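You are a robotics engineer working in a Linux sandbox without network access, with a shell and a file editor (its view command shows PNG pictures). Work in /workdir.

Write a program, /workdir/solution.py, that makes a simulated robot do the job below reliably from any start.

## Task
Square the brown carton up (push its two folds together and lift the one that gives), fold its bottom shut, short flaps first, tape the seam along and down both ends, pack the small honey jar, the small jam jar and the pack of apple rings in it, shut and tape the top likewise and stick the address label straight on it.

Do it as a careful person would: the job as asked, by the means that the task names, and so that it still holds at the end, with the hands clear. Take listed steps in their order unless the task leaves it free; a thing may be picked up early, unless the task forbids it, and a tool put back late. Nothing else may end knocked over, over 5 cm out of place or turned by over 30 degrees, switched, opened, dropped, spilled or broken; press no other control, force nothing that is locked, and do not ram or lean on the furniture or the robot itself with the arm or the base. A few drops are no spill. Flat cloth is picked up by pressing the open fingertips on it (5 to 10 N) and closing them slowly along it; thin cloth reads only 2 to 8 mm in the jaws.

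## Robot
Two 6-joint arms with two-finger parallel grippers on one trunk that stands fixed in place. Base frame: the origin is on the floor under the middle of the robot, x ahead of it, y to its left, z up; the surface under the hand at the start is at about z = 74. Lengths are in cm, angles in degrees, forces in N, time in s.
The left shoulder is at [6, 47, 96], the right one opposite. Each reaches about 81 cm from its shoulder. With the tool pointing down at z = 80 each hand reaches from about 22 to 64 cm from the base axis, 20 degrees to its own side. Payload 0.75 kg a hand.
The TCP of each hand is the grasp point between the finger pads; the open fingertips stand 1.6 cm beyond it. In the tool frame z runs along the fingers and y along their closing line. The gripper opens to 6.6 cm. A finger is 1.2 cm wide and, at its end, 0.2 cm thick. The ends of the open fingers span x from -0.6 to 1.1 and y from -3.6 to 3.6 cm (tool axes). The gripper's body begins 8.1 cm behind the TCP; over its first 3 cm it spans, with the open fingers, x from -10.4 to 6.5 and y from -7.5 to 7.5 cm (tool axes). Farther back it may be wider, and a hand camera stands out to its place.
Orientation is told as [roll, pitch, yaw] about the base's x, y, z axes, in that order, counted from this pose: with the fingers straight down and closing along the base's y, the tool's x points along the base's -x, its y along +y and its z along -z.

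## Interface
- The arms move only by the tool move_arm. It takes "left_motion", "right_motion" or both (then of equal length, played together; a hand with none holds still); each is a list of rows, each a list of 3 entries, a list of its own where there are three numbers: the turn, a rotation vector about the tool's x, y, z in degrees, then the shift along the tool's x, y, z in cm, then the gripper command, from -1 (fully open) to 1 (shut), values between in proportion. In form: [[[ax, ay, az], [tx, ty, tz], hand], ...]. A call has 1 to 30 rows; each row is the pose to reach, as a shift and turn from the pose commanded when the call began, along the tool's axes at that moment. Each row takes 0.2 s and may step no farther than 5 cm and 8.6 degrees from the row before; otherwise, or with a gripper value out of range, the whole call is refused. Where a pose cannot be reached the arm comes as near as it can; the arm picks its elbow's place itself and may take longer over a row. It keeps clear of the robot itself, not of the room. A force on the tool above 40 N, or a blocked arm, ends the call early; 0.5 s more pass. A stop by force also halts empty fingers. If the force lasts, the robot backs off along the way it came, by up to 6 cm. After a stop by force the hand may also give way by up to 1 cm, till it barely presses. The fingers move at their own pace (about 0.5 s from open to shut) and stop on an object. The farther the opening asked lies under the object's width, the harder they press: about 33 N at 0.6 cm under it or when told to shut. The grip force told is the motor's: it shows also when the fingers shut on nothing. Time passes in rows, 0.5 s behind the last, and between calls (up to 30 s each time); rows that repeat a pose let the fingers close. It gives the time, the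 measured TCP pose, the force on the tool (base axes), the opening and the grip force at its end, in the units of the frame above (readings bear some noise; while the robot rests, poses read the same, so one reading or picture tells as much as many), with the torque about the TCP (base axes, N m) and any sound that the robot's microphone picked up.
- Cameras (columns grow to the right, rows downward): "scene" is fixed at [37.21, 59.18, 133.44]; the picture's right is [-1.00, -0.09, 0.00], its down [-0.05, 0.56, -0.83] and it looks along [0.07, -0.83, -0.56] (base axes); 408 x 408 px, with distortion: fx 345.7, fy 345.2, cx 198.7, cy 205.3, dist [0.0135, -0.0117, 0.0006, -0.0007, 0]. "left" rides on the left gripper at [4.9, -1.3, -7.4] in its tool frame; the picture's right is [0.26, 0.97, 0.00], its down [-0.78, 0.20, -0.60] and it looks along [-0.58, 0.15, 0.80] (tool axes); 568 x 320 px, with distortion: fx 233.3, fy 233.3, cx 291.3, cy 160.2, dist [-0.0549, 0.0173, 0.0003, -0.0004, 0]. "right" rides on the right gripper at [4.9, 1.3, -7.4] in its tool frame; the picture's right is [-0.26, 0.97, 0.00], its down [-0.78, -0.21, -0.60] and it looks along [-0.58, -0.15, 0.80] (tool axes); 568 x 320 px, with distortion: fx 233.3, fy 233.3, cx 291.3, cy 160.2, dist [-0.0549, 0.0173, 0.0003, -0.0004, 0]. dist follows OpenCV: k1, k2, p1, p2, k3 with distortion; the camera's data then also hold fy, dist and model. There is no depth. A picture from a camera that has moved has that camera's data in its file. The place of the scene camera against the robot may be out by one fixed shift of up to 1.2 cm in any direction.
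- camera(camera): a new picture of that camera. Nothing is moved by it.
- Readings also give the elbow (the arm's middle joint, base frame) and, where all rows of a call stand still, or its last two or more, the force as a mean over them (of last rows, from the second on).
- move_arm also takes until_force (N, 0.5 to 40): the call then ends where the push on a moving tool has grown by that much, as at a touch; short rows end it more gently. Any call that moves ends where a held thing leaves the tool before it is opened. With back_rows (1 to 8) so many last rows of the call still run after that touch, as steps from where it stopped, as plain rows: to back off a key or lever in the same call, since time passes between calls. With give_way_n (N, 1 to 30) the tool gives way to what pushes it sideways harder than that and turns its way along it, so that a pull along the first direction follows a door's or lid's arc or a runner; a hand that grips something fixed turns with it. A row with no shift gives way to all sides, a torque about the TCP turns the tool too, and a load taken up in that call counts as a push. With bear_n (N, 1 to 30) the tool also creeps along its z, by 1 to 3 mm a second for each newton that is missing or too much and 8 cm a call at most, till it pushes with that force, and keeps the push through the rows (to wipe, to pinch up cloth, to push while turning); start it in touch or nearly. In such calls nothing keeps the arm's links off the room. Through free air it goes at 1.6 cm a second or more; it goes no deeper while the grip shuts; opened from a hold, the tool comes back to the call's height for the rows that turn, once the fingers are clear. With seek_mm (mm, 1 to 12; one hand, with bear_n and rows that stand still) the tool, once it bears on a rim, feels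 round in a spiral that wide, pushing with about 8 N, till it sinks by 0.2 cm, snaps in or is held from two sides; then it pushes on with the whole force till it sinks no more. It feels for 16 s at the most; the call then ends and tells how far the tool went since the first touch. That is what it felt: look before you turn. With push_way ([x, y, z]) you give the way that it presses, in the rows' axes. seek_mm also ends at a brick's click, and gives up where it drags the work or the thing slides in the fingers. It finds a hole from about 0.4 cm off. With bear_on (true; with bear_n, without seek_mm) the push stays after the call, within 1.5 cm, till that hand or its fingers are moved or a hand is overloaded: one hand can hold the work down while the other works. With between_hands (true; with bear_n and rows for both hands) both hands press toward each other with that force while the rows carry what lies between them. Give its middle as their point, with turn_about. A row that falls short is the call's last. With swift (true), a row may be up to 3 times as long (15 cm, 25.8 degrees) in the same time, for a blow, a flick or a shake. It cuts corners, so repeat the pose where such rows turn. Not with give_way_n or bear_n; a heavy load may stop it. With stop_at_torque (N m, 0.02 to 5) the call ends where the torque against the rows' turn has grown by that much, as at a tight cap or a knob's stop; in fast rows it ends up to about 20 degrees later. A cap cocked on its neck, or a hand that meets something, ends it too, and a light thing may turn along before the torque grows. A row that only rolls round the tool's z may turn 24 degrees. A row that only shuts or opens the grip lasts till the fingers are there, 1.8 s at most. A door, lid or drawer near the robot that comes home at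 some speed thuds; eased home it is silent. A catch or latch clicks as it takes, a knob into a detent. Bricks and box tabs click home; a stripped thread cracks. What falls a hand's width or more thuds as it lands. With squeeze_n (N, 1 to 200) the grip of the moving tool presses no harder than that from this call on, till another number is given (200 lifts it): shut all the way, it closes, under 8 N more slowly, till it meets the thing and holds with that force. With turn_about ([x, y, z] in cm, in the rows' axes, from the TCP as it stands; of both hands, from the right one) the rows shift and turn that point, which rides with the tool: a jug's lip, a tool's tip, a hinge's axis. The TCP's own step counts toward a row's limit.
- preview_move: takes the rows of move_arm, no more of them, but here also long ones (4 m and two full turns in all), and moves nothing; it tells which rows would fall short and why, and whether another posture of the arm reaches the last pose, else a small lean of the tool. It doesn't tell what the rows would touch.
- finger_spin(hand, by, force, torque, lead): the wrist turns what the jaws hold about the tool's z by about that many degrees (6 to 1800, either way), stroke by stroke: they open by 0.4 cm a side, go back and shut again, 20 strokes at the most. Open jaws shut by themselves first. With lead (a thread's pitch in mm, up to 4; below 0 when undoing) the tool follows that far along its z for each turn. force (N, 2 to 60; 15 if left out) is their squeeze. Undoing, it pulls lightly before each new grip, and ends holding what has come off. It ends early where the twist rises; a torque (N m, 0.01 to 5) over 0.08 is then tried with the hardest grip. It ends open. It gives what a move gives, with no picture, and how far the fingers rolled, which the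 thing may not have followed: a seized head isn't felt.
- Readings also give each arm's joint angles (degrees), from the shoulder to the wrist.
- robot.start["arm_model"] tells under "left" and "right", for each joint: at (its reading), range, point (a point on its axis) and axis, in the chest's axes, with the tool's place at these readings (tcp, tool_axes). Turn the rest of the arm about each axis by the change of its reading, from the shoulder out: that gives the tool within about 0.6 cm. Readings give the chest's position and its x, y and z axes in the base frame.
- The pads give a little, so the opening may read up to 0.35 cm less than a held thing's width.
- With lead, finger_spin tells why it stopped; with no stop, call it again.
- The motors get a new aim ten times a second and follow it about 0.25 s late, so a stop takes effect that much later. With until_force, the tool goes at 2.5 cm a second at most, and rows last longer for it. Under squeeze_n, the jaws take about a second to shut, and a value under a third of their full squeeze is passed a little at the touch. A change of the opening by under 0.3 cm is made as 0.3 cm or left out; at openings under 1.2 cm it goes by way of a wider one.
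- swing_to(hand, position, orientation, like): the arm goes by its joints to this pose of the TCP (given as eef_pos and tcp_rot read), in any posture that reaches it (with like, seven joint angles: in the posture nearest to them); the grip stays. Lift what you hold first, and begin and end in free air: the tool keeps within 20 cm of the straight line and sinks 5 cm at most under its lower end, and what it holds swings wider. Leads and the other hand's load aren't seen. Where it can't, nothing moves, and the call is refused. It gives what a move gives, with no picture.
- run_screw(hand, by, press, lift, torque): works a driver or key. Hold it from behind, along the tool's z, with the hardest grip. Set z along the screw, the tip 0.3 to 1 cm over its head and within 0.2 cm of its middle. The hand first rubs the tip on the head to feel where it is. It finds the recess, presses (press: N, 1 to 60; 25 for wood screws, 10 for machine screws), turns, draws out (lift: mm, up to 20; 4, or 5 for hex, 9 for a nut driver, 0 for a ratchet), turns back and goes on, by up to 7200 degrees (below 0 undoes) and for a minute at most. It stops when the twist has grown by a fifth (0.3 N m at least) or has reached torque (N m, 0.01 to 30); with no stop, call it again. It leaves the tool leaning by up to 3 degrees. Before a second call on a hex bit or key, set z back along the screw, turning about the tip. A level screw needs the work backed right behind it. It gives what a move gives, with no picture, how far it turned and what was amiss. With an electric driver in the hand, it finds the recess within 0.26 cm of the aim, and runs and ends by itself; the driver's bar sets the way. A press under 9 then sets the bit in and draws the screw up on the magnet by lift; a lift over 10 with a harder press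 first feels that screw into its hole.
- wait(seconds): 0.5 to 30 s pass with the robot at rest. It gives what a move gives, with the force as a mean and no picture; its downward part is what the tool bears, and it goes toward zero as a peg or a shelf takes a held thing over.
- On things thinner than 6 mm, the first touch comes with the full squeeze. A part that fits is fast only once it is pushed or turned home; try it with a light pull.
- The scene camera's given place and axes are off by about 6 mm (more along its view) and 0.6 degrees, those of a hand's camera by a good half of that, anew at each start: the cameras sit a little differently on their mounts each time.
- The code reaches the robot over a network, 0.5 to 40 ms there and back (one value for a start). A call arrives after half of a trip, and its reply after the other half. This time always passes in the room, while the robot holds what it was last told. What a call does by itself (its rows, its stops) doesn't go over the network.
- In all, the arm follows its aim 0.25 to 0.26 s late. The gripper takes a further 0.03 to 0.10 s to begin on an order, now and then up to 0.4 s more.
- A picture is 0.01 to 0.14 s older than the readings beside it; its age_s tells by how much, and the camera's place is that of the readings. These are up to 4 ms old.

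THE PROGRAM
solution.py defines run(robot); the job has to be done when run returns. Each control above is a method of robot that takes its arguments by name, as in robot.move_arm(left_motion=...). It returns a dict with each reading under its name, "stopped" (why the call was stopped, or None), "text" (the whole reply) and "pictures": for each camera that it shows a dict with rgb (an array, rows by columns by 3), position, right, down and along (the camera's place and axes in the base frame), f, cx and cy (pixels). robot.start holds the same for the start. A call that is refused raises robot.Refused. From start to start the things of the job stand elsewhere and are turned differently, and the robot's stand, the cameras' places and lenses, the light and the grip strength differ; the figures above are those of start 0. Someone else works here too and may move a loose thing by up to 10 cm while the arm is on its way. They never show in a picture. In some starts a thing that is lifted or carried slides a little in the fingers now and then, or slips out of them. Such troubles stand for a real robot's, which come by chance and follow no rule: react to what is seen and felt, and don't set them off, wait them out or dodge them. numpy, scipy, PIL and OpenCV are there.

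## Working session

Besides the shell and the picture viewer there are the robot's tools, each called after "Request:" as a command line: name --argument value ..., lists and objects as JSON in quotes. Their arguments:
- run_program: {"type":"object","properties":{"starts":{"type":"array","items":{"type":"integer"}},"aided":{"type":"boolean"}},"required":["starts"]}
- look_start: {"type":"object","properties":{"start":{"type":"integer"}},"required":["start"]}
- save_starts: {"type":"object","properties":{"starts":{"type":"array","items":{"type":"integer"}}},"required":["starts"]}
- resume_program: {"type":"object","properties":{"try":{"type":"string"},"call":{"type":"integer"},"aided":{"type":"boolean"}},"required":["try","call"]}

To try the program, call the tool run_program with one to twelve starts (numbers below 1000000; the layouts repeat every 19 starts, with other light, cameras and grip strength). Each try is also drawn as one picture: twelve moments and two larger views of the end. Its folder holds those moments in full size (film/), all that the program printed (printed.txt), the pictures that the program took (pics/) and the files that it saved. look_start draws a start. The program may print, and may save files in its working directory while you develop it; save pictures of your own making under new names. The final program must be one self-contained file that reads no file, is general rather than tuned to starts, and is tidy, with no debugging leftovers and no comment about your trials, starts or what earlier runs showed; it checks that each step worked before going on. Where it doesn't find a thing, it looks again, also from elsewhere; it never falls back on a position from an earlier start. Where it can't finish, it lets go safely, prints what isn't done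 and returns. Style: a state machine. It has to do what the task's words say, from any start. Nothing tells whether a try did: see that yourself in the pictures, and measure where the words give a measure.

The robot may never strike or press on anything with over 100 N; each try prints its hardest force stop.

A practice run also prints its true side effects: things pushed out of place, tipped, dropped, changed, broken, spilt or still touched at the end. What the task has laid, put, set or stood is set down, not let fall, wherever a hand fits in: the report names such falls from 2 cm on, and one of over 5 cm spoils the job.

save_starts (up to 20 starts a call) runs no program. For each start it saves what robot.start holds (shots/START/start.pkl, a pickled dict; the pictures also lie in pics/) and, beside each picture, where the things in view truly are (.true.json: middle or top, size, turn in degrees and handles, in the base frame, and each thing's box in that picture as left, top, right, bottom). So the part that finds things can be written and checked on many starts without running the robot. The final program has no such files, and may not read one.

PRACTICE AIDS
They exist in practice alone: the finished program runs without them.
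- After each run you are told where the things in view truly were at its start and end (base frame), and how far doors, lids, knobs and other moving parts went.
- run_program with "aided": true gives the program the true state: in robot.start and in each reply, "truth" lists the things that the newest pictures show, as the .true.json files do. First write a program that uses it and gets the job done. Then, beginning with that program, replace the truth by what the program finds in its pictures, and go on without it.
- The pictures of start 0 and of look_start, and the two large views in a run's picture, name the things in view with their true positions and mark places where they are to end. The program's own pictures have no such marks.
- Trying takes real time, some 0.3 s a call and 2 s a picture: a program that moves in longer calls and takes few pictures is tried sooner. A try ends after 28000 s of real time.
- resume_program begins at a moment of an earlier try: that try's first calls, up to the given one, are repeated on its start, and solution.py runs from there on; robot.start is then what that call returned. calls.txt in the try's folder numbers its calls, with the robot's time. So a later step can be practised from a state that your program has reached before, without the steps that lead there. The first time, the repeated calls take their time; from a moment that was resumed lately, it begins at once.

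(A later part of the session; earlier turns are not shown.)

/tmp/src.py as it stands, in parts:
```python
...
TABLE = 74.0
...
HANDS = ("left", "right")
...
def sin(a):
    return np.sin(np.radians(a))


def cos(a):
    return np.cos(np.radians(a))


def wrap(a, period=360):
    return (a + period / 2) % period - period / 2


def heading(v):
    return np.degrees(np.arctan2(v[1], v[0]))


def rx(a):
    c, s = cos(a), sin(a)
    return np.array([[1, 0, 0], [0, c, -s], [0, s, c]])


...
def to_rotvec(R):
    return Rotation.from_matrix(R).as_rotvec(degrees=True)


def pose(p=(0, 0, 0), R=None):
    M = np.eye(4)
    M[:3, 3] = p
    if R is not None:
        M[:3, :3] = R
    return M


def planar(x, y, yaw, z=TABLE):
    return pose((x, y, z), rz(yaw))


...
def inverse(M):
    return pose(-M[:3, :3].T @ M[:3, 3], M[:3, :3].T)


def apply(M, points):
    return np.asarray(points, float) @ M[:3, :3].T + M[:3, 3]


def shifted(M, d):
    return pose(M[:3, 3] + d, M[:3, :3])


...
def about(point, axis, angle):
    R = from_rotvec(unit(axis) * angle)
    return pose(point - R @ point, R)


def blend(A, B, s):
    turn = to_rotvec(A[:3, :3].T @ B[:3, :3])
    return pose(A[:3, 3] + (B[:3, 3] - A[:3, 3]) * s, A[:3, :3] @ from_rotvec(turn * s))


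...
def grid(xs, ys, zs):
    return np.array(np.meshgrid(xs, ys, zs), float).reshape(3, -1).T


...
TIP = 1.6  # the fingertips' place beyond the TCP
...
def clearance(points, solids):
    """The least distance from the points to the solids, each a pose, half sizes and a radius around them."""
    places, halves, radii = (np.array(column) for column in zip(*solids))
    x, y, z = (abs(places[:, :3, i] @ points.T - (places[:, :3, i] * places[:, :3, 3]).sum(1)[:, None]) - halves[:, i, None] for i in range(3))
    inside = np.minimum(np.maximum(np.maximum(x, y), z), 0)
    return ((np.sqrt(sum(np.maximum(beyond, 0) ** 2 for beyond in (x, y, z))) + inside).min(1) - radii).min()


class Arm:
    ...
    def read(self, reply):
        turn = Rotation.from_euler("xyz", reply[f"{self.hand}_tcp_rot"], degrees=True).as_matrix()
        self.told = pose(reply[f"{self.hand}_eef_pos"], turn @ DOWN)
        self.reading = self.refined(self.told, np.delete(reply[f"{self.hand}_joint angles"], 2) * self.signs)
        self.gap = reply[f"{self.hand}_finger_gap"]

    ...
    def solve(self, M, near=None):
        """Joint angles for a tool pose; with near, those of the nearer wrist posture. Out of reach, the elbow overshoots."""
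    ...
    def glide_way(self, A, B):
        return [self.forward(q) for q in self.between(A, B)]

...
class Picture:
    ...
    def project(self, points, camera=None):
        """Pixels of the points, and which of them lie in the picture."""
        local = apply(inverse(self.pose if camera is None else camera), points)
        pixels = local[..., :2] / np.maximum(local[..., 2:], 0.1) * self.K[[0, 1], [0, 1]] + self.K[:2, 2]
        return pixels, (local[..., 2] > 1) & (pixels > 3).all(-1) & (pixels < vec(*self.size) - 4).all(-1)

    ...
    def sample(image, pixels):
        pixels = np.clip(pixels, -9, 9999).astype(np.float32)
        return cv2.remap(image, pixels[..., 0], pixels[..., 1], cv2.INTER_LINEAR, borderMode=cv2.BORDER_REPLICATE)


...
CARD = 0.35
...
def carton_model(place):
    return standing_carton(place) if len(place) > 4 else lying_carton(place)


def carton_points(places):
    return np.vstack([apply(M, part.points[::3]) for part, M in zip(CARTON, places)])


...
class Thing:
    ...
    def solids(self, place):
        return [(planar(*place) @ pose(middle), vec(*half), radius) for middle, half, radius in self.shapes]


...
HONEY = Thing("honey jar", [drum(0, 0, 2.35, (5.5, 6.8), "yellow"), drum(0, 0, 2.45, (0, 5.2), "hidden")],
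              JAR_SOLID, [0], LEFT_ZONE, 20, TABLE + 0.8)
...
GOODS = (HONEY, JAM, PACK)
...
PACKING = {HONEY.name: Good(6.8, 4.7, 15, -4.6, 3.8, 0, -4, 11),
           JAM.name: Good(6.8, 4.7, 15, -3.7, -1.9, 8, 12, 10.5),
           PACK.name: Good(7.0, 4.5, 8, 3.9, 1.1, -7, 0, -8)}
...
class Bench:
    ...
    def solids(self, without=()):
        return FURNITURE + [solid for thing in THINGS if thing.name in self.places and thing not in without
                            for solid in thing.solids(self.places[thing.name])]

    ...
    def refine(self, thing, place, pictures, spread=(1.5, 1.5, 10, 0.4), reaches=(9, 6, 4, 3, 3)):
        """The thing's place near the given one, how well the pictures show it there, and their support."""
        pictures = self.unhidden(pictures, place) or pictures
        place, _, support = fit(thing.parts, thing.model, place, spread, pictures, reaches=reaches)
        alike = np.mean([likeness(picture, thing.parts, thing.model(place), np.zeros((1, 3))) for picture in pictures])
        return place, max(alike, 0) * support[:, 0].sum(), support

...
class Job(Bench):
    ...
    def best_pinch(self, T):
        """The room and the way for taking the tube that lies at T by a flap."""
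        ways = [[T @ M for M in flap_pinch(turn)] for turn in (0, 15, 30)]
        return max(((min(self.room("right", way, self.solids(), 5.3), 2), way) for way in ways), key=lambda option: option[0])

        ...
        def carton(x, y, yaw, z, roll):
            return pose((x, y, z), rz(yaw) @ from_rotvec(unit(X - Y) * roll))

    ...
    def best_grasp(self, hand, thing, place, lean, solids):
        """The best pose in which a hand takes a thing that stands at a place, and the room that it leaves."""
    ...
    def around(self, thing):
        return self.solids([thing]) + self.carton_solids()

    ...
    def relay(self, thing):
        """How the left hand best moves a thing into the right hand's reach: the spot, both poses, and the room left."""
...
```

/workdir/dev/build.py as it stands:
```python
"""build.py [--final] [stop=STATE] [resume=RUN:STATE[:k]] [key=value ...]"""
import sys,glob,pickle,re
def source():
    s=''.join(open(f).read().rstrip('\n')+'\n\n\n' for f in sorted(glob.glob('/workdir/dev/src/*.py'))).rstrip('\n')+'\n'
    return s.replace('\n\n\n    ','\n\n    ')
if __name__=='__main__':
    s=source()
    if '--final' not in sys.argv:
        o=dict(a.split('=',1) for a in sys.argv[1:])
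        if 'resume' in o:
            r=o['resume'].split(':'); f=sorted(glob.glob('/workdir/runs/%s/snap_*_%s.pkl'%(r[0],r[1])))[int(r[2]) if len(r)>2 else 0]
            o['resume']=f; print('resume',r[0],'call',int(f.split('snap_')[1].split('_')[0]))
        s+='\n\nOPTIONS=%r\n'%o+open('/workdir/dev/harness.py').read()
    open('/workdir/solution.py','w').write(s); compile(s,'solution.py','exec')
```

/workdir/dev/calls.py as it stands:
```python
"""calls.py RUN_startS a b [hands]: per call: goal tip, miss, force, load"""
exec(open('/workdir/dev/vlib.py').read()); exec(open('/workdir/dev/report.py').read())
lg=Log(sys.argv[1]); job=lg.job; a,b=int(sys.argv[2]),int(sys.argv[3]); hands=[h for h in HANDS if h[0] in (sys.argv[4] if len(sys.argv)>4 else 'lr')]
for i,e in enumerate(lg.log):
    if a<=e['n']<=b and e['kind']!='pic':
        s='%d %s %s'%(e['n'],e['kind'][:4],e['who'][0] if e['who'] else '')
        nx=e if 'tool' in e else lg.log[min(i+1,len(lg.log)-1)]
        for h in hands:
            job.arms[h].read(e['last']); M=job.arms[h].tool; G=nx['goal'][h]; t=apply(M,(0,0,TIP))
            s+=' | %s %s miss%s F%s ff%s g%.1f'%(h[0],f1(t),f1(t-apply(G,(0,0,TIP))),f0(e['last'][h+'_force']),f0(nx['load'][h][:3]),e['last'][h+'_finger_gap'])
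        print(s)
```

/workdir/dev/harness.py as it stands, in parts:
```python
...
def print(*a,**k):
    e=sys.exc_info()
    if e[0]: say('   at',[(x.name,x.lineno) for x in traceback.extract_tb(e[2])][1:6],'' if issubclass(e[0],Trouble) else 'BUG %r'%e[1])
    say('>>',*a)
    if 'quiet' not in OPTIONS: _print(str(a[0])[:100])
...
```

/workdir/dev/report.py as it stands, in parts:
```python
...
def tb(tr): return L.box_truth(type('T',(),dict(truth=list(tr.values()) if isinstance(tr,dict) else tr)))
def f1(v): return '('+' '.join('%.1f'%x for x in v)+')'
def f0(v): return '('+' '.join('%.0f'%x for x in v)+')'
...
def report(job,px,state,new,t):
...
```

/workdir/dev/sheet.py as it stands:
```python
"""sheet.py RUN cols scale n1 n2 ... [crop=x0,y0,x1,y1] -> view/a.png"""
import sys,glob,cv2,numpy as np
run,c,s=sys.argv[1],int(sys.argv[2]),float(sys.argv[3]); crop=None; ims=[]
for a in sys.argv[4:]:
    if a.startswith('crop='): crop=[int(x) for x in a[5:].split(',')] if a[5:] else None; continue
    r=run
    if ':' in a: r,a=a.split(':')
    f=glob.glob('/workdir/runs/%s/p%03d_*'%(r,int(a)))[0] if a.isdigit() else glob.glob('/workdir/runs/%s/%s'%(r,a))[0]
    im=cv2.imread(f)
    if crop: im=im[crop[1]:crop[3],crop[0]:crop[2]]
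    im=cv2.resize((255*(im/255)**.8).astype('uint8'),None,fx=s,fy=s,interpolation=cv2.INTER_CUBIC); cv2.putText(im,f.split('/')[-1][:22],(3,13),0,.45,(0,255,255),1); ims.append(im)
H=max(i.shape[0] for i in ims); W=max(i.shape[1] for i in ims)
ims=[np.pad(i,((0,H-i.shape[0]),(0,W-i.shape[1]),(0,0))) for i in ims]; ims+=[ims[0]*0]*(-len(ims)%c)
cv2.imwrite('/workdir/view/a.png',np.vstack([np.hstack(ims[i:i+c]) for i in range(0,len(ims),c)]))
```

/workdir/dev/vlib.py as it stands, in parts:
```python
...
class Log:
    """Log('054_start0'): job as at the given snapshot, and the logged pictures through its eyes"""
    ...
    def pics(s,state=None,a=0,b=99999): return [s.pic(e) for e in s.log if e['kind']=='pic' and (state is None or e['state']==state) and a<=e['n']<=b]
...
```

View /workdir/view/a.png

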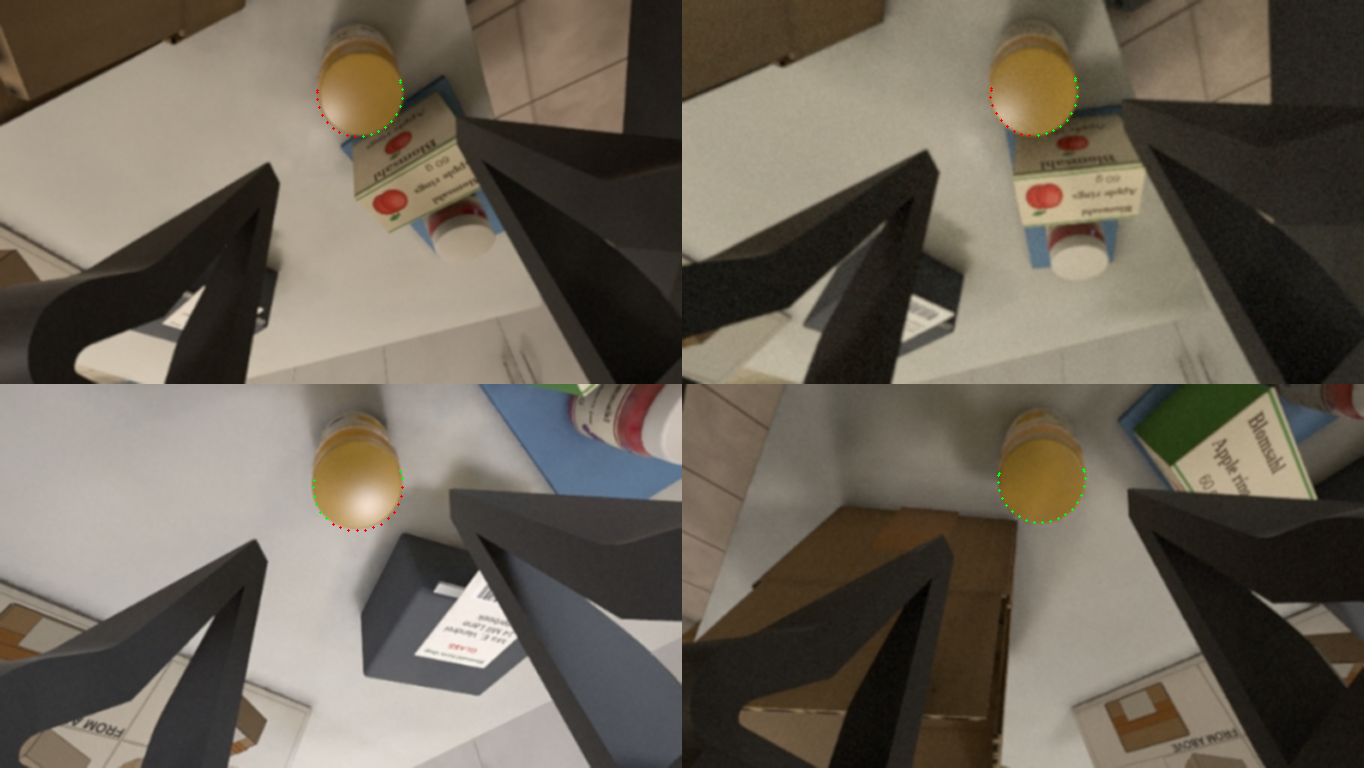

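```bash
cd /workdir; cat > /tmp/a.py <<'E'
exec(open('/workdir/dev/vlib.py').read()); exec(open('/workdir/dev/report.py').read())
for run in('069_start21','069_start28'):
  for k in range(5):
    g=Log(run,'choose_good',k); job=g.job
    print(run,g.snap['n'],job.carton[:3],'board',job.places['board'][:3],'feeder',job.places['label feeder'][:3])
    for t in GOODS:
        p=job.places[t.name]; r=job.best_grasp('right',t,p,PACKING[t.name].lean,job.around(t))[1]
        s=''
        if k in(0,3):
            sp,M,N,room=job.relay(t); s='relay %s %.2f'%(sp,room)
        print('    ',t.name[:5],p,'right room %.2f'%r,s)
E
python3 /tmp/a.py; python3 dev/calls.py 069_start23 548 556 r
```

```text
069_start21 414 [ 38.14 -17.08 -49.75] board [39.62  3.66 81.03] feeder [ 56.16  -0.47 -88.76]
     honey [46.92  2.61 -0.37 74.72] right room -3.37 relay [29.5 -3.5  0.  74. ] 0.43
     jam j [39.72  3.66  1.54 74.8 ] right room 1.16 relay [38.5  4.   0.  74.8] 1.03
     pack  [32.34  4.92 80.27 74.77] right room 1.27 relay [32.5  4.  70.  74.8] 0.88
069_start21 477 [ 37.94 -17.04 -49.4 ] board [39.62  3.66 81.03] feeder [ 56.16  -0.47 -88.76]
     honey [29.92 -4.14  0.15 73.98] right room 0.47 
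     jam j [39.72  3.66  1.54 74.8 ] right room 0.87 
     pack  [32.34  4.92 80.27 74.77] right room 1.27 
069_start21 517 [ 37.92 -17.03 -49.43] board [39.62  3.66 81.03] feeder [ 56.16  -0.47 -88.76]
     honey [29.5 -3.5  0.  74. ] right room 0.52 
     jam j [39.72  3.66  1.54 74.8 ] right room 0.88 
     pack  [32.89  5.37 82.17 74.55] right room 0.78 
069_start21 535 [ 37.89 -16.99 -49.47] board [39.62  3.66 81.03] feeder [ 56.16  -0.47 -88.76]
     honey [31.  -3.5  0.  74. ] right room 0.52 relay [31.  -3.5  0.  74. ] 0.42
     jam j [39.72  3.66  1.54 74.8 ] right room 0.73 relay [41.5  4.   0.  74.8] 1.30
     pack  [32.89  5.37 82.17 74.55] right room 0.78 relay [ 32.5   4.  -90.   74.8] 0.58
069_start21 553 [ 37.88 -16.99 -49.52] board [39.62  3.66 81.03] feeder [ 56.16  -0.47 -88.76]
     honey [31.  -3.5  0.  74. ] right room 0.55 
     jam j [39.72  3.66  1.54 74.8 ] right room 0.72 
     pack  [32.89  5.37 82.17 74.55] right room 0.78 
069_start28 400 [ 39.09 -16.92 -50.93] board [ 39.18   4.38 -86.45] feeder [  58.15    2.75 -115.6 ]
     honey [46.48  4.83 -0.77 74.58] right room -4.16 relay [31. -5.  0. 74.] 0.41
     jam j [39.17  4.35 -3.74 74.79] right room 1.20 relay [38.5  5.5  0.  74.8] 1.29
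     pack  [31.79  4.03 94.79 74.73] right room 1.21 relay [32.5  4.  70.  74.8] 0.43
069_start28 440 [ 39.1  -16.96 -50.86] board [ 39.18   4.38 -86.45] feeder [  58.15    2.75 -115.6 ]
     honey [31.46 -5.49 -3.35 74.31] right room 0.12 
     jam j [39.17  4.35 -3.74 74.79] right room 1.20 
     pack  [31.79  4.03 94.79 74.73] right room 1.21 
069_start28 481 [ 39.1  -16.95 -50.88] board [ 39.18   4.38 -86.45] feeder [  58.15    2.75 -115.6 ]
     honey [31. -5.  0. 74.] right room 0.47 
     jam j [39.17  4.35 -3.74 74.79] right room 1.20 
     pack  [ 31.73   5.17 -86.08  74.73] right room 1.20 
069_start28 499 [ 39.11 -16.95 -50.81] board [ 39.18   4.38 -86.45] feeder [  58.15    2.75 -115.6 ]
     honey [31. -5.  0. 74.] right room 0.48 relay [31. -5.  0. 74.] 0.38
     jam j [39.17  4.35 -3.74 74.79] right room 1.20 relay [38.5  5.5  0.  74.8] 1.29
     pack  [ 31.73   5.17 -86.08  74.73] right room 1.20 relay [32.5  4.  70.  74.8] 0.43
069_start28 517 [ 39.09 -16.96 -50.82] board [ 39.18   4.38 -86.45] feeder [  58.15    2.75 -115.6 ]
     honey [31. -5.  0. 74.] right room 0.48 
     jam j [39.17  4.35 -3.74 74.79] right room 1.20 
     pack  [ 31.73   5.17 -86.08  74.73] right room 1.20 
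548 swin travel:1113 | r (46.8 -19.2 105.9) miss(-0.2 -0.2 -0.5) F(-12 -5 -6) ff(0 0 0) g6.6
549 swin travel:1113 | r (33.4 1.2 95.1) miss(-0.1 -0.2 -0.5) F(0 -0 2) ff(0 0 0) g6.6
550 swin travel:1113 | r (33.4 1.1 86.6) miss(-0.0 -0.2 -1.0) F(4 5 2) ff(0 0 0) g6.6
552 wait close_look:1300 | r (33.4 1.1 86.5) miss(-0.0 -0.2 -1.1) F(2 6 2) ff(0 0 0) g6.6
554 move pick:1904 | r (34.1 0.8 78.4) miss(0.0 -0.1 -0.2) F(1 2 2) ff(0 0 0) g6.6
555 move grip:1162 | r (34.2 0.8 78.4) miss(0.1 -0.1 -0.2) F(-2 -2 -2) ff(0 0 0) g2.1
556 move withdraw:1150 | r (33.8 0.9 90.4) miss(-0.1 -0.1 -1.0) F(-0 0 -5) ff(0 0 0) g0.0
```

```bash
cd /workdir; grep "moved" runs/069_start23/full.txt | grep -i "honey" | head -5; cat > /tmp/a.py <<'E'
exec(open('/workdir/dev/vlib.py').read()); exec(open('/workdir/dev/report.py').read())
for run in('069_start6','069_start29','069_start35','069_start23'):
    g=Log(run,'put_in',0); n=g.snap['n']; job=g.job
    P=g.pics('put_in',n,n+12)[:2]; before=job.places[HONEY.name]
    place,q,sup=job.refine(HONEY,before,P,(1,1,5,.1),(14,9,6,4,3)); p=P[1]
    pts=np.array([[place[0]+2.05*cos(a),place[1]+2.05*sin(a),place[3]+6.8] for a in range(0,360,30)])
    c=p.sample(p.rgb,p.project(pts)[0][None])[0]; l=np.log(c/p.white+.02); r,y=l[:,0]-l[:,1],l[:,1]-l[:,2]
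    print(run,'hue',np.degrees(np.arctan2(y,r)).round(),'y',y.round(2),'lev',np.exp(l).max(1).round(1))
    F=job.frame; 
    for p in g.pics('assess',n-6,n)[:3]:
        pts=apply(F,grid([-6,0,6],[7.4,-7.4],[-3,3])); px,seen=p.project(pts); c=p.sample(p.rgb,px[None])[0]; l=np.log(c/p.white+.02); r,y=l[:,0]-l[:,1],l[:,1]-l[:,2]
        print('   card',p.eye,np.percentile(np.degrees(np.arctan2(y,r)),[20,50,80]).round(),np.percentile(y,[20,50,80]).round(2))
E
python3 /tmp/a.py
```

```text
     moved 543 small honey jar (41 23 78) (34 1 77) 136.0 0
     moved 561 small honey jar (34 1 77) (31 10 77) 134.0 0
     moved 596 small honey jar (31 10 77) (34 1 77) -136.0 0
     moved 611 small honey jar (34 1 77) (38 -14 96) -66.0 0
     moved 621 small honey jar (38 -14 96) (38 -11 78) -64.0 0
069_start6 hue [48. 62. 69. 73. 74. 75. 74. 74. 75. 72. 68. 61.] y [0.09 0.25 0.57 0.83 0.94 0.96 0.99 0.96 0.97 0.83 0.57 0.24] lev [1.2 1.  0.8 0.7 0.7 0.7 0.7 0.7 0.8 0.8 0.8 1. ]
   card scene [41. 54. 56.] [0.09 0.3  0.31]
   card left [54. 54. 55.] [0.27 0.3  0.31]
   card right [55. 59. 61.] [0.36 0.44 0.53]
069_start29 hue [43. 58. 70. 73. 73. 75. 74. 73. 75. 73. 68. 60.] y [0.07 0.21 0.56 0.81 0.87 0.92 0.93 0.92 0.93 0.81 0.58 0.25] lev [1.3 1.1 0.9 0.9 0.9 0.9 0.9 0.8 0.8 0.8 0.9 1. ]
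   card scene [55. 56. 58.] [0.27 0.32 0.34]
   card left [54. 54. 55.] [0.26 0.3  0.31]
   card right [55. 58. 59.] [0.29 0.34 0.4 ]
069_start35 hue [68. 66. 61. 63. 67. 70. 72. 74. 75. 72. 71. 71.] y [0.46 0.32 0.23 0.29 0.45 0.64 0.78 0.96 0.98 0.8  0.72 0.64] lev [1.  1.1 1.1 1.1 1.  0.9 0.8 0.7 0.7 0.8 0.9 0.9]
   card scene [54. 55. 57.] [0.27 0.27 0.3 ]
   card left [54. 55. 55.] [0.25 0.27 0.29]
   card right [53. 56. 58.] [0.21 0.33 0.38]
069_start23 hue [73. 74. 72. 72. 74. 76. 75. 75. 76. 76. 72. 73.] y [0.89 0.88 0.78 0.79 0.89 1.06 1.01 1.07 1.06 1.06 0.79 0.86] lev [0.9 0.9 0.8 0.8 0.8 0.7 0.6 0.7 0.8 0.8 0.9 0.9]
   card scene [56. 57. 59.] [0.38 0.39 0.43]
   card left [53. 55. 58.] [0.28 0.29 0.32]
   card right [50. 54. 58.] [0.15 0.26 0.43]
```

```bash
cd /workdir; cat > /tmp/a.py <<'E'
exec(open('/workdir/dev/vlib.py').read()); exec(open('/workdir/dev/report.py').read())
for d in sorted(glob.glob('/workdir/runs/069_start*')):
    fs=sorted(glob.glob(d+'/snap_*.pkl')); log=pickle.load(open(d+'/log.pkl','rb'))
    for i,f in enumerate(fs):
        if f.endswith('_align.pkl') and fs[i+1].endswith('assess.pkl'):
            a,b,c=[pickle.load(open(x,'rb')) for x in fs[i:i+3]]; A,B,C=a['job']['carton'],b['job']['carton'],c['job']['carton']
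            es=[e for e in log if a['n']<e['n']<=b['n'] and e['kind']=='move_arm' and e['who'][0].startswith('align')]
            T=[e['tool']['right'] for e in es]; G=[e['goal']['right'] for e in es]
            hy=lambda M:heading(M[:3,1]); k=len(es)-2
            print(d[-7:],'want',f1((B-A)[:3]),'got',f1((C-A)[:3]),'hand turn %.1f'%wrap(hy(T[k])-hy(T[1])),'move',f1((apply(T[k],Z*TIP)-apply(T[1],Z*TIP))),'roll %.1f %.1f'%(np.degrees(T[1][2,1]),np.degrees(T[k][2,1])),'goalroll %.1f'%np.degrees(G[k][2,1]),'z %.2f %.2f'%(apply(T[1],Z*TIP)[2],apply(T[k],Z*TIP)[2]),'lean %.0f'%np.degrees(np.arccos(-G[1][2,2])),'Fz',es[k]['last']['right_force'][2])
E
python3 /tmp/a.py
```

```text
start17 want (-6.9 4.7 36.8) got (-6.5 4.6 25.6) hand turn 35.6 move (-5.5 5.2 0.1) roll 0.2 -0.1 goalroll 0.0 z 75.20 75.29 lean 0 Fz 13.7
start17 want (-0.4 0.1 11.1) got (-0.5 -0.1 0.8) hand turn 10.0 move (0.4 0.4 0.0) roll 0.2 0.0 goalroll 0.0 z 75.23 75.27 lean 0 Fz 19.9
start17 want (0.1 0.2 10.3) got (-0.0 0.0 0.1) hand turn 10.8 move (0.6 0.4 0.0) roll 0.2 0.1 goalroll 0.0 z 75.24 75.26 lean 0 Fz 32.0
start17 want (0.1 0.2 10.2) got (0.0 0.0 0.1) hand turn 10.0 move (0.5 0.4 0.0) roll 0.2 -0.0 goalroll 0.0 z 75.24 75.28 lean 0 Fz 24.5
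start17 want (0.1 0.2 10.1) got (0.0 -0.1 3.2) hand turn 9.4 move (0.7 0.4 0.0) roll 0.2 0.1 goalroll 0.0 z 75.25 75.26 lean 0 Fz 23.5
start19 want (4.3 0.9 47.4) got (4.6 1.1 45.8) hand turn 46.0 move (6.2 0.9 0.0) roll 0.0 0.0 goalroll 0.0 z 75.15 75.15 lean nan Fz 22.7
start20 want (-4.4 -0.1 63.8) got (-3.5 -0.9 36.5) hand turn 63.5 move (-2.0 0.9 0.0) roll 0.1 -0.5 goalroll 0.0 z 75.12 75.14 lean 0 Fz 14.3
start20 want (-0.9 2.3 27.3) got (-0.6 2.7 26.6) hand turn 25.8 move (0.2 2.8 0.0) roll -0.0 0.0 goalroll 0.0 z 75.11 75.13 lean 0 Fz 22.1
start21 want (-4.6 2.8 69.2) got (-4.2 3.1 57.9) hand turn 69.0 move (-2.2 3.9 0.1) roll 0.0 -0.6 goalroll 0.0 z 75.22 75.32 lean 0 Fz 12.8
start21 want (-0.4 -0.3 11.2) got (-0.3 -0.1 11.0) hand turn 9.4 move (-0.2 0.2 0.0) roll 0.0 0.2 goalroll 0.0 z 75.25 75.28 lean 0 Fz 15.5
start22 want (-7.7 0.6 44.8) got (-7.9 1.0 45.0) hand turn 44.4 move (-6.1 1.5 -0.0) roll 0.0 -0.1 goalroll 0.0 z 75.04 75.02 lean 0 Fz 13.7
start23 want (-3.4 -5.9 32.3) got (-3.3 -6.1 20.3) hand turn 31.2 move (-2.4 -5.3 0.0) roll 0.1 0.1 goalroll 0.0 z 75.06 75.07 lean 0 Fz 13.8
start23 want (-0.2 0.2 12.1) got (-0.0 0.0 0.2) hand turn 11.0 move (0.5 0.5 0.1) roll -0.0 -0.0 goalroll 0.0 z 75.06 75.11 lean 0 Fz 21.2
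start23 want (-0.1 0.2 11.8) got (-0.3 -0.1 0.5) hand turn 11.7 move (0.6 0.5 0.0) roll 0.1 -0.0 goalroll 0.0 z 75.07 75.08 lean 0 Fz 20.7
start23 want (0.2 0.3 11.3) got (0.4 0.3 1.0) hand turn 10.6 move (0.7 0.5 0.0) roll 0.1 0.0 goalroll 0.0 z 75.06 75.08 lean 0 Fz 23.0
start28 want (-1.5 3.5 54.2) got (-1.2 1.5 3.8) hand turn 54.3 move (1.1 3.8 0.1) roll 0.1 -0.7 goalroll 0.0 z 75.18 75.25 lean 0 Fz 22.3
start28 want (-0.3 2.0 50.4) got (-0.2 2.3 47.5) hand turn 49.2 move (1.7 3.0 0.0) roll -0.1 -0.4 goalroll 0.0 z 75.21 75.25 lean nan Fz 23.8
start29 want (0.1 -5.3 21.5) got (0.4 -5.9 10.5) hand turn 20.4 move (1.1 -5.0 0.0) roll 0.2 -0.2 goalroll 0.0 z 75.16 75.17 lean 0 Fz 14.0
start29 want (-0.4 0.6 11.0) got (-0.1 0.3 0.7) hand turn 9.3 move (0.4 0.4 0.0) roll 0.1 -0.1 goalroll 0.0 z 75.14 75.17 lean 0 Fz 20.1
start29 want (-0.3 0.3 10.2) got (-0.1 -0.0 0.2) hand turn 9.4 move (0.4 0.4 0.0) roll 0.2 0.1 goalroll 0.0 z 75.13 75.17 lean 0 Fz 22.1
start29 want (-0.2 0.3 10.1) got (-0.1 -0.0 0.2) hand turn 9.2 move (0.5 0.4 0.0) roll 0.2 0.1 goalroll 0.0 z 75.13 75.17 lean 0 Fz 22.9
start30 want (-0.9 -6.2 26.7) got (-1.0 -6.3 26.9) hand turn 26.6 move (0.0 -6.0 0.0) roll -0.1 0.1 goalroll 0.0 z 75.37 75.39 lean 12 Fz 15.0
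start35 want (-2.2 -0.8 48.3) got (-1.8 -1.1 28.1) hand turn 47.0 move (-0.6 0.6 0.1) roll -0.1 -0.3 goalroll 0.0 z 75.15 75.21 lean 0 Fz 12.6
start35 want (-0.3 0.3 20.2) got (-0.7 -0.2 0.8) hand turn 19.0 move (0.7 0.9 0.0) roll 0.1 -0.1 goalroll 0.0 z 75.16 75.18 lean 0 Fz 22.1
start35 want (0.4 0.5 19.4) got (0.5 0.3 6.0) hand turn 18.9 move (1.3 1.0 0.0) roll 0.2 -0.1 goalroll 0.0 z 75.16 75.19 lean 0 Fz 22.7
start35 want (-0.2 0.2 13.4) got (-0.0 0.3 11.1) hand turn 10.6 move (0.2 0.5 -0.0) roll -0.1 0.1 goalroll 0.0 z 75.16 75.16 lean 0 Fz 25.4
_start6 want (5.8 1.9 26.1) got (5.9 1.7 25.2) hand turn 25.7 move (6.9 2.1 -0.0) roll 0.2 -0.1 goalroll 0.0 z 75.03 75.02 lean 0 Fz 21.7
```

```bash
cd /workdir; cat > /tmp/a.py <<'E'
exec(open('/workdir/dev/vlib.py').read()); exec(open('/workdir/dev/report.py').read())
for run,a,b in(('069_start6',348,355),('069_start23',489,497),('069_start19',0,0)):
    lg=Log(run,'turn_over',0); job=lg.job
    if not a: a,b=lg.snap['n']+5,lg.snap['n']+11
    for e in lg.log:
        if a<=e['n']<=b and e['kind']=='move_arm':
            s='%d %s'%(e['n'],e['who'][-1])
            for h in HANDS:
                A=job.arms[h]; A.read(e['last']); s+=' | %s tip%s q%s F%s T%s'%(h[0],f1(apply(A.tool,Z*TIP)),f0(A.reading),f0(e['last'][h+'_force']),f1(e['last'][h+'_wrist_torque']))
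            print(s)
E
python3 /tmp/a.py; sed -n 351,352p runs/069_start6/calls.txt | cut -c1-300
```

```text
348 turn_over:1845 | l tip(39.2 -4.8 84.8) q(-47 44 71 -45 48 -101) F(2 -1 4) T(0.1 0.1 -0.1) | r tip(38.4 -31.6 85.0) q(3 10 132 62 45 54) F(1 0 4) T(0.1 0.1 0.1)
349 turn_over:1846 | l tip(38.8 -8.2 84.4) q(-50 50 61 -41 50 -108) F(-10 19 4) T(-0.1 0.1 0.0) | r tip(39.5 -28.4 84.9) q(9 12 130 64 41 58) F(-8 -10 4) T(0.1 0.1 0.2)
350 turn_over:1848 | l tip(39.1 -8.3 84.6) q(-50 50 61 -41 49 -108) F(-1 21 -2) T(0.2 0.3 -0.3) | r tip(39.8 -28.4 84.9) q(9 12 129 64 41 58) F(-5 -22 2) T(-0.0 0.0 0.1)
351 turn_over:1849 | l tip(37.2 -8.0 84.1) q(-48 48 72 -62 46 -91) F(-6 7 -2) T(-0.0 -0.1 0.2) | r tip(39.5 -26.7 90.9) q(6 8 128 71 55 55) F(8 -0 -3) T(0.1 0.0 0.1)
352 turn_over:1849 | l tip(37.1 -7.5 88.1) q(-47 42 82 -84 45 -71) F(-5 8 0) T(-0.1 0.1 -0.1) | r tip(40.4 -25.9 94.4) q(3 11 126 79 66 47) F(8 -1 -5) T(0.2 0.0 0.1)
353 turn_over:1849 | l tip(36.2 -6.2 99.0) q(-46 33 96 -120 57 -42) F(4 5 -5) T(0.3 -0.1 -0.4) | r tip(41.5 -24.5 99.2) q(3 20 120 90 86 39) F(-2 -14 3) T(-0.0 0.1 0.1)
354 turn_over:1850 | l tip(41.9 -5.7 99.0) q(-42 38 87 -116 57 127) F(7 11 -6) T(-0.2 0.0 0.4) | r tip(36.5 -24.0 99.0) q(4 14 130 90 86 -139) F(-2 -11 1) T(-0.1 0.1 0.0)
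355 turn_over:1850 | l tip(41.9 -5.7 99.2) q(-42 38 87 -116 57 132) F(6 10 -5) T(-0.2 0.1 0.1) | r tip(36.4 -24.0 98.9) q(4 14 130 90 86 -146) F(-4 -11 2) T(0.0 0.0 -0.0)
489 turn_over:1845 | l tip(39.7 -4.4 84.4) q(-45 43 74 -50 45 -97) F(2 -2 3) T(0.1 0.1 -0.2) | r tip(40.8 -31.2 85.0) q(2 14 126 60 49 57) F(2 -0 4) T(0.1 0.1 0.1)
490 turn_over:1846 | l tip(39.9 -7.6 84.2) q(-48 48 64 -45 46 -106) F(-10 18 5) T(-0.1 0.0 0.1) | r tip(41.8 -28.0 84.8) q(8 15 123 62 45 61) F(-5 -12 5) T(0.0 0.3 0.5)
491 turn_over:1848 | l tip(40.1 -7.8 84.2) q(-48 48 64 -45 46 -105) F(4 -2 2) T(-0.0 0.1 -0.1) | r tip(41.9 -28.1 84.8) q(8 15 124 63 45 60) F(-1 -3 2) T(0.1 0.1 0.1)
492 turn_over:1848 | l tip(40.1 -7.8 84.2) q(-48 48 64 -45 46 -105) F(10 10 -4) T(0.3 0.1 -0.5) | r tip(41.9 -28.0 84.8) q(8 15 123 63 45 60) F(3 -22 2) T(-0.3 -0.1 0.1)
493 turn_over:1849 | l tip(38.9 -7.8 84.3) q(-47 47 69 -58 45 -97) F(-8 8 0) T(-0.1 -0.1 0.2) | r tip(41.6 -27.0 90.5) q(6 10 123 66 54 61) F(1 -2 -1) T(0.2 0.1 0.1)
494 turn_over:1849 | l tip(37.9 -7.5 85.0) q(-46 45 78 -76 43 -80) F(-6 7 0) T(-0.1 0.1 -0.0) | r tip(41.4 -26.0 92.1) q(4 12 123 74 61 53) F(4 -1 -2) T(0.2 0.1 0.1)
495 turn_over:1849 | l tip(36.3 -6.4 93.8) q(-45 37 97 -123 56 -38) F(12 -6 -20) T(0.2 -0.3 -0.2) | r tip(41.4 -24.3 99.1) q(2 19 121 92 87 40) F(-1 -12 5) T(-0.2 0.1 -0.2)
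496 turn_over:1850 | l tip(42.0 -5.6 98.6) q(-41 38 88 -119 57 129) F(2 16 -4) T(-0.2 0.1 -0.0) | r tip(36.9 -24.2 99.0) q(2 14 131 92 87 -138) F(-2 -16 2) T(-0.3 -0.0 -0.1)
497 turn_over:1850 | l tip(42.0 -5.6 98.8) q(-41 38 88 -119 57 135) F(3 15 -4) T(-0.2 0.1 0.0) | r tip(36.9 -24.2 98.7) q(2 15 131 92 87 -145) F(-2 -16 2) T(-0.3 0.0 -0.1)
349 turn_over:1846 | l tip(38.5 -6.4 84.3) q(-49 44 72 -48 42 -100) F(-8 19 5) T(-0.1 0.1 0.0) | r tip(40.1 -26.6 84.8) q(10 15 125 64 48 63) F(-7 -11 2) T(0.1 0.1 0.2)
350 turn_over:1848 | l tip(38.7 -6.6 84.5) q(-49 44 72 -48 42 -99) F(1 22 -1) T(0.3 0.2 -0.4) | r tip(40.2 -26.7 84.8) q(10 15 125 64 48 64) F(-2 -24 3) T(-0.2 -0.0 -0.1)
351 turn_over:1849 | l tip(36.7 -6.0 97.1) q(-46 33 99 -125 55 -35) F(0 8 1) T(0.1 -0.1 -0.1) | r tip(41.3 -24.3 98.0) q(2 22 119 91 92 43) F(-3 -12 3) T(-0.2 0.1 -0.2)
352 turn_over:1850 | l tip(41.3 -5.7 97.0) q(-42 38 90 -120 56 133) F(1 11 -6) T(-0.1 -0.0 0.1) | r tip(36.8 -24.0 98.0) q(3 17 128 91 92 -135) F(-0 -10 3) T(-0.3 0.1 -0.3)
353 turn_over:1850 | l tip(41.4 -5.7 97.3) q(-42 38 90 -119 55 138) F(2 13 -3) T(-0.3 -0.0 0.1) | r tip(36.8 -24.0 98.0) q(3 17 129 91 92 -141) F(-1 -11 2) T(-0.2 0.1 -0.4)
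354 turn_over:1852 | l tip(40.8 -8.3 81.6) q(-52 46 74 -44 25 62) F(-7 20 2) T(0.0 0.1 0.2) | r tip(39.6 -27.4 82.2) q(8 24 116 53 60 -126) F(1 -12 2) T(0.1 -0.0 -0.1)
355 turn_over:1853 | l tip(41.2 -8.6 80.7) q(-52 48 73 -47 24 67) F(-1 21 13) T(0.3 0.4 -0.4) | r tip(39.7 -27.7 80.4) q(7 27 116 55 59 -129) F(-5 -20 19) T(-0.3 0.2 0.2)
351 554.0 s move_arm
352 555.7 s move_arm
```

```bash
cd /workdir; cat > /tmp/a.py <<'E'
exec(open('/workdir/dev/vlib.py').read()); exec(open('/workdir/dev/report.py').read())
for d in sorted(glob.glob('/workdir/runs/069_start*')):
    fs=sorted(glob.glob(d+'/snap_*.pkl'))
    for i,f in enumerate(fs):
        if f.endswith('_stand_up.pkl'):
            g=Log(d.split('/')[-1],'stand_up',0); job=g.job; c=pickle.load(open(fs[i+2],'rb'))['job']['carton']
            es=[e for e in g.log if e['state']=='stand_up' and e['kind']!='pic']
            M=[e for e in es if e['who'][0].startswith('grip')][0]['goal']['right']; T=inverse(job.frame)@M
            t=[e for e in g.log if e['state']=='stand_up' and e['kind']=='pic'][0]['reply']['truth']
            print(d[-7:],job.carton,'true corner before',tb(t)[1],'turn %.0f'%(heading(T[:3,2])-90),'after',c[4].round(),'gun',job.places['tape gun'][:2],'swings',sum(e['kind']=='swing_to' and 'glide' in str(e['who']) for e in es),[e['kind'][0]+e['who'][-1].split(':')[1][-2:] for e in es][3:])
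E
python3 /tmp/a.py
```

```text
start17 [ 47.14 -28.43 -55.16  91.42] true corner before 91.2 turn 30 after 105.0 gun [ 48.58 -51.75] swings 0 ['w23', 'm24', 'm25', 'm26', 'm27', 'm27', 'm28', 'm29', 'm31', 'm32', 's33', 'm33']
start19 [ 53.13 -23.48 -73.72  91.5 ] true corner before 91.3 turn 0 after 96.0 gun [ 44.78 -47.48] swings 0 ['s23', 'w23', 'm24', 'm25', 'm26', 'm27', 'm28', 'm29', 'm31', 'm32', 's33', 's33', 's33', 'm33']
start20 [ 37.98  -8.2  -63.38  90.79] true corner before 91.0 turn 30 after 104.0 gun [ 44.51 -45.78] swings 0 ['w23', 'm24', 'm25', 'm26', 'm27', 's27', 'm27', 'm28', 'm29', 'm31', 'm32', 's33', 's33', 'm33']
start21 [ 45.87 -28.22 -47.85  91.07] true corner before 91.0 turn 30 after 105.0 gun [ 45.04 -60.7 ] swings 0 ['m24', 'm25', 'm26', 'm27', 'm27', 'm28', 'm29', 'm31', 'm32', 's33', 's33', 'm33']
start22 [ 51.48 -24.62 -48.12  91.13] true corner before 91.2 turn 0 after 93.0 gun [ 45.11 -43.07] swings 0 ['w23', 'm24', 'm25', 'm26', 'm27', 's27', 'm27', 'm28', 'm29', 'm31', 'm32', 's33', 's33', 's33', 'm33']
start23 [ 50.65 -29.62 -58.41  91.19] true corner before 91.0 turn 30 after 106.0 gun [ 42.47 -50.  ] swings 0 ['w23', 'm24', 'm25', 'm26', 'm27', 'm27', 'm28', 'm29', 'm31', 'm32', 's33', 's33', 'm33']
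start28 [ 45.95 -29.14 -51.16  91.76] true corner before 91.2 turn 30 after 105.0 gun [ 46.45 -53.06] swings 0 ['w23', 'm24', 'm25', 'm26', 'm27', 'm27', 'm28', 'm29', 'm31', 'm32', 's33', 's33', 'm33']
start29 [ 52.07 -23.98 -81.69  91.65] true corner before 91.2 turn 0 after 95.0 gun [ 43.15 -50.  ] swings 0 ['w23', 'm24', 'm25', 'm26', 'm27', 'm28', 'm29', 'm31', 'm32', 's33', 's33', 's33', 'm33']
start30 [ 49.96 -20.72 -71.86  91.21] true corner before 91.3 turn 0 after 96.0 gun [ 46.35 -50.  ] swings 0 ['s23', 'w23', 'm24', 'm25', 'm26', 'm27', 'm28', 'm29', 'm31', 'm32', 's33', 's33', 'm33']
start35 [ 48.   -28.84 -43.68  91.66] true corner before 91.2 turn 15 after 104.0 gun [ 45.06 -52.94] swings 0 ['w23', 'm24', 'm25', 'm26', 'm27', 'm27', 'm28', 'm29', 'm31', 'm32', 's33', 's33', 'm33']
_start6 [ 52.78 -24.46 -72.77  91.3 ] true corner before 91.3 turn 0 after 96.0 gun [ 43.24 -43.6 ] swings 0 ['s23', 'w23', 'm24', 'm25', 'm26', 'm27', 'm28', 'm29', 'm31', 'm32', 's33', 's33', 's33', 'm33']
```

```bash
cd /workdir; cat > /tmp/a.py <<'E'
exec(open('/workdir/dev/vlib.py').read()); exec(open('/workdir/dev/report.py').read())
for st in(17,19,21,22,35,6):
    g=Log('069_start%d'%st,'stand_up',0); job=g.job; arm=job.arms['right']
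    C,corner=job.frame,job.carton[3]
    _,way=job.best_pinch(C@pose((14*cos(corner)-7,0,14*sin(corner)-14))); M=way[-1]
    middle=C@pose((7*cos(corner)-7,0,CARD+7*sin(corner))); held=inverse(middle)@M
    es=[e for e in g.log if e['state']=='stand_up' and e['kind']!='pic']
    spot=pickle.load(open(sorted(glob.glob(g.dir+'snap_*_fold_short.pkl')+glob.glob(g.dir+'snap_*_turn_round.pkl'))[0],'rb'))['job']['spot']
    lifted=[shifted(M,5*Z),shifted(about(M[:3,3],C[:3,0],-20)@M,13*Z)]
    down=planar(*spot,TABLE+11.9)@pose(R=rx(-90))@held
    pts=apply(inverse(M),carton_points(carton_model(job.carton)))
    W=lifted+arm.glide_way(lifted[-1],shifted(down,7*Z))[1:]
    print(st,'zmin',np.array([apply(N,pts)[:,2].min()-74 for N in W]).round(),'clear',np.array([clearance(apply(N,pts),job.solids()) for N in W]).round())
    for e in es:
        if e['who'][-1].split(':')[1][-2:] in('24','25','26','27','28','29','31') and e['kind']=='move_arm':
            D=inverse(e['goal']['right'])@e['tool']['right']; print('     ',e['who'][-1],'miss',apply(e['tool']['right'],Z*TIP)-apply(e['goal']['right'],Z*TIP),to_rotvec(D[:3,:3]),'F',e['last']['right_force'],e['last']['right_finger_gap']) if st in(35,6) else 0
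E
python3 /tmp/a.py; python3 dev/sheet.py 069_start35 3 1 'p20[4-9]_scene*' 219 223
```

```text
17 zmin [ 5.  7.  8.  9. 10. 12. 12. 14. 15. 17. 19. 20. 20. 21. 20. 19. 18. 17. 16. 15. 14. 13. 12. 11.  9.  8.  7.  7.  7.] clear [ 7.  9. 10. 10. 10. 10. 11. 12. 13. 14. 14. 14. 14. 14. 14. 13. 13. 12. 12. 11. 10. 10.  9.  8.  8.  7.  7.  7.  6.]
19 zmin [5. 7. 8. 9. 9. 8. 7. 5. 4. 2. 2. 1. 2. 3. 5. 7.] clear [ 6. 11. 11. 11. 10.  9.  8.  7.  5.  4.  3.  4.  6.  8. 10. 10.]
21 zmin [ 5.  7.  7.  8.  9. 11. 12. 13. 14. 16. 18. 19. 19. 19. 18. 17. 17. 16. 15. 14. 13. 12. 11. 11.  9.  8.  7.  7.  7.] clear [ 7.  8.  9. 10.  8.  7.  7.  7.  8. 10. 12. 13. 12. 12. 11. 10.  9.  9.  8.  7.  7.  6.  6.  5.  5.  5.  5.  6.  6.]
22 zmin [5. 7. 6. 5. 4. 4. 3. 2. 2. 1. 2. 2. 3. 5. 7.] clear [2. 7. 7. 7. 8. 7. 6. 6. 6. 5. 4. 4. 5. 6. 8.]
35 zmin [ 5.  7.  7.  7.  7.  8.  9. 11. 12. 14. 14. 14. 13. 13. 13. 13. 12. 12. 12. 11. 10.  9.  8.  7.  7.  6.  7.  7.] clear [7. 9. 9. 9. 9. 9. 8. 8. 7. 7. 7. 6. 6. 5. 5. 5. 5. 4. 4. 3. 3. 2. 2. 1. 1. 2. 3. 4.]
      stand_up:1624 miss [ 0.2  -0.15 -0.16] [-0.16  0.19 -0.57] F [-3.6, -0.5, 4.1] 5.28
      stand_up:1625 miss [0.21 0.02 0.16] [ 0.27  0.2  -0.26] F [4.2, 0.4, -8.0] 0.27
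      stand_up:1626 miss [-0.15 -0.01  0.23] [ 0.17  0.09 -0.6 ] F [0.0, -1.3, -6.0] 0.27
      stand_up:1627 miss [-0.06 -0.16 -0.33] [0.48 0.17 0.45] F [-7.5, -2.3, -3.7] 0.27
      stand_up:1627 miss [-0.06 -0.06 -0.41] [-0.5  -0.05  0.05] F [-7.5, -6.8, -5.3] 0.27
      stand_up:1628 miss [-0.12  0.11 -0.23] [-0.57  0.02  0.12] F [1.3, 0.3, 2.2] 0.27
      stand_up:1629 miss [ 0.12  0.06 -0.15] [-0.13 -0.19  0.03] F [1.8, 0.3, 6.0] 0.27
      stand_up:1631 miss [ 0.08 -0.04 -0.45] [-0.25  0.21  0.1 ] F [9.2, 7.2, 0.1] 4.45
6 zmin [5. 7. 9. 9. 9. 9. 7. 6. 4. 3. 2. 1. 2. 3. 5. 7.] clear [ 6.  9. 10. 10. 10.  9.  7.  6.  5.  3.  2.  2.  2.  4.  6.  9.]
      stand_up:1624 miss [ 0.08  0.06 -0.02] [-0.26 -0.26 -0.01] F [-3.9, -3.2, 4.8] 5.3
      stand_up:1625 miss [ 0.16  0.02 -0.09] [-0.06  0.24  0.19] F [-1.1, -3.0, 1.1] 0.23
      stand_up:1626 miss [ 0.17  0.01 -0.37] [-0.04 -0.04 -0.37] F [-0.8, 0.7, -6.2] 0.23
      stand_up:1627 miss [-0.14 -0.09 -0.34] [-0.5   0.09  0.12] F [-11.1, -9.3, -5.7] 0.23
      stand_up:1628 miss [-0.07 -0.01 -0.73] [-1.08 -0.15 -0.21] F [12.0, 11.5, 0.5] 0.23
      stand_up:1629 miss [ 0.23 -0.07 -0.4 ] [-0.19  0.28  0.11] F [7.9, 6.8, 12.9] 0.23
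      stand_up:1631 miss [-0.27 -0.2  -0.49] [-1.19 -0.03  0.12] F [-3.0, -3.9, -5.1] 4.52
```

```bash
cd /workdir; cat > /tmp/a.py <<'E'
exec(open('/workdir/dev/vlib.py').read()); exec(open('/workdir/dev/report.py').read())
for st in(17,19,21,22,35,6):
    g=Log('069_start%d'%st,'stand_up',0); job=g.job; arm=job.arms['right']
    C,corner=job.frame,job.carton[3]
    _,way=job.best_pinch(C@pose((14*cos(corner)-7,0,14*sin(corner)-14))); M=way[-1]
    middle=C@pose((7*cos(corner)-7,0,CARD+7*sin(corner))); held=inverse(middle)@M
    es=[e for e in g.log if e['state']=='stand_up' and e['kind']!='pic']
    spot=pickle.load(open(sorted(glob.glob(g.dir+'snap_*_fold_short.pkl')+glob.glob(g.dir+'snap_*_turn_round.pkl'))[0],'rb'))['job']['spot']
    lifted=[shifted(M,5*Z),shifted(about(M[:3,3],C[:3,0],-20)@M,13*Z)]
    down=planar(*spot,TABLE+11.9)@pose(R=rx(-90))@held
    print(st)
    for e in es:
        if e['who'][-1].split(':')[1][-2:] in('25','26','27'):
            arm.read(e['last']); print('    real',e['kind'][:4],e['who'][-1],arm.q.round())
            if e['who'][-1].endswith('26'): q=arm.q
    out=[]
    for s in np.linspace(0,1,8): q=arm.solve(blend(lifted[-1],shifted(down,7*Z),s),q); out.append(f0(q[3:]))
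    print('    cart',*out)
E
python3 /tmp/a.py
```

```text
17
    real move stand_up:1625 [  4.  33. 145. 119.  89.  92.]
    real move stand_up:1626 [  5. -10. 141.  94.  57. 153.]
    real move stand_up:1627 [19. 15. 93. 59. 79. 19.]
    real move stand_up:1627 [ 31.  38.  50.  29.  98. -97.]
    cart (95 57 153) (82 50 172) (67 49 193) (53 52 213) (43 59 229) (35 69 242) (31 82 253) (30 97 263)
19
    real move stand_up:1625 [  51.   34.  130. -144.   78.   81.]
    real move stand_up:1626 [  50.    1.  125. -110.   34.   36.]
    real move stand_up:1627 [ 42.  37.  44.  -1.  99. -88.]
    cart (-110 33 35) (-81 26 3) (-47 28 -34) (-25 38 -58) (-13 51 -71) (-7 66 -79) (-3 81 -84) (-0 100 -88)
21
    real move stand_up:1625 [ -2.  32. 142. 106.  89.  96.]
    real move stand_up:1626 [ -0.  -8. 138.  86.  67. 154.]
    real move stand_up:1627 [16. 17. 89. 56. 84. 19.]
    real move stand_up:1627 [ 30.  38.  48.  30.  99. -97.]
    cart (87 67 154) (78 60 171) (66 56 190) (54 58 208) (44 63 225) (37 72 239) (32 83 251) (30 99 264)
22
    real move stand_up:1625 [ 25.  31. 147. -17. -88. -90.]
    real move stand_up:1626 [ 27. -14. 141. -42. -22. -56.]
    real move stand_up:1627 [ 27. -14. 140. -44. -21. -54.]
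    real swin stand_up:1627 [ 31.   2. 113. -30.  15. -65.]
    real move stand_up:1627 [ 43.  35.  47.  -1.  98. -87.]
    cart (-42 -21 -56) (-94 -9 -2) (-161 -17 67) (-175 -32 82) (-179 -47 87) (-180 -63 90) (-180 -79 91) (-180 -98 93)
35
    real move stand_up:1625 [  0.  32. 148. 119.  90.  90.]
    real move stand_up:1626 [  3. -15. 143.  92.  54. 152.]
    real move stand_up:1627 [21.  9. 99. 49. 76. 13.]
    real move stand_up:1627 [ 36.  27.  64.  15.  92. -98.]
    cart (92 54 152) (78 46 172) (60 42 196) (42 46 218) (30 54 235) (22 64 247) (17 77 255) (15 92 262)
6
    real move stand_up:1625 [  51.   33.  134. -146.   80.   83.]
    real move stand_up:1626 [  49.   -2.  129. -113.   33.   38.]
    real move stand_up:1627 [ 43.  35.  48.  -0.  98. -87.]
    cart (-112 33 37) (-82 25 5) (-47 27 -34) (-24 37 -58) (-13 50 -71) (-7 65 -79) (-3 80 -84) (-0 98 -88)
```

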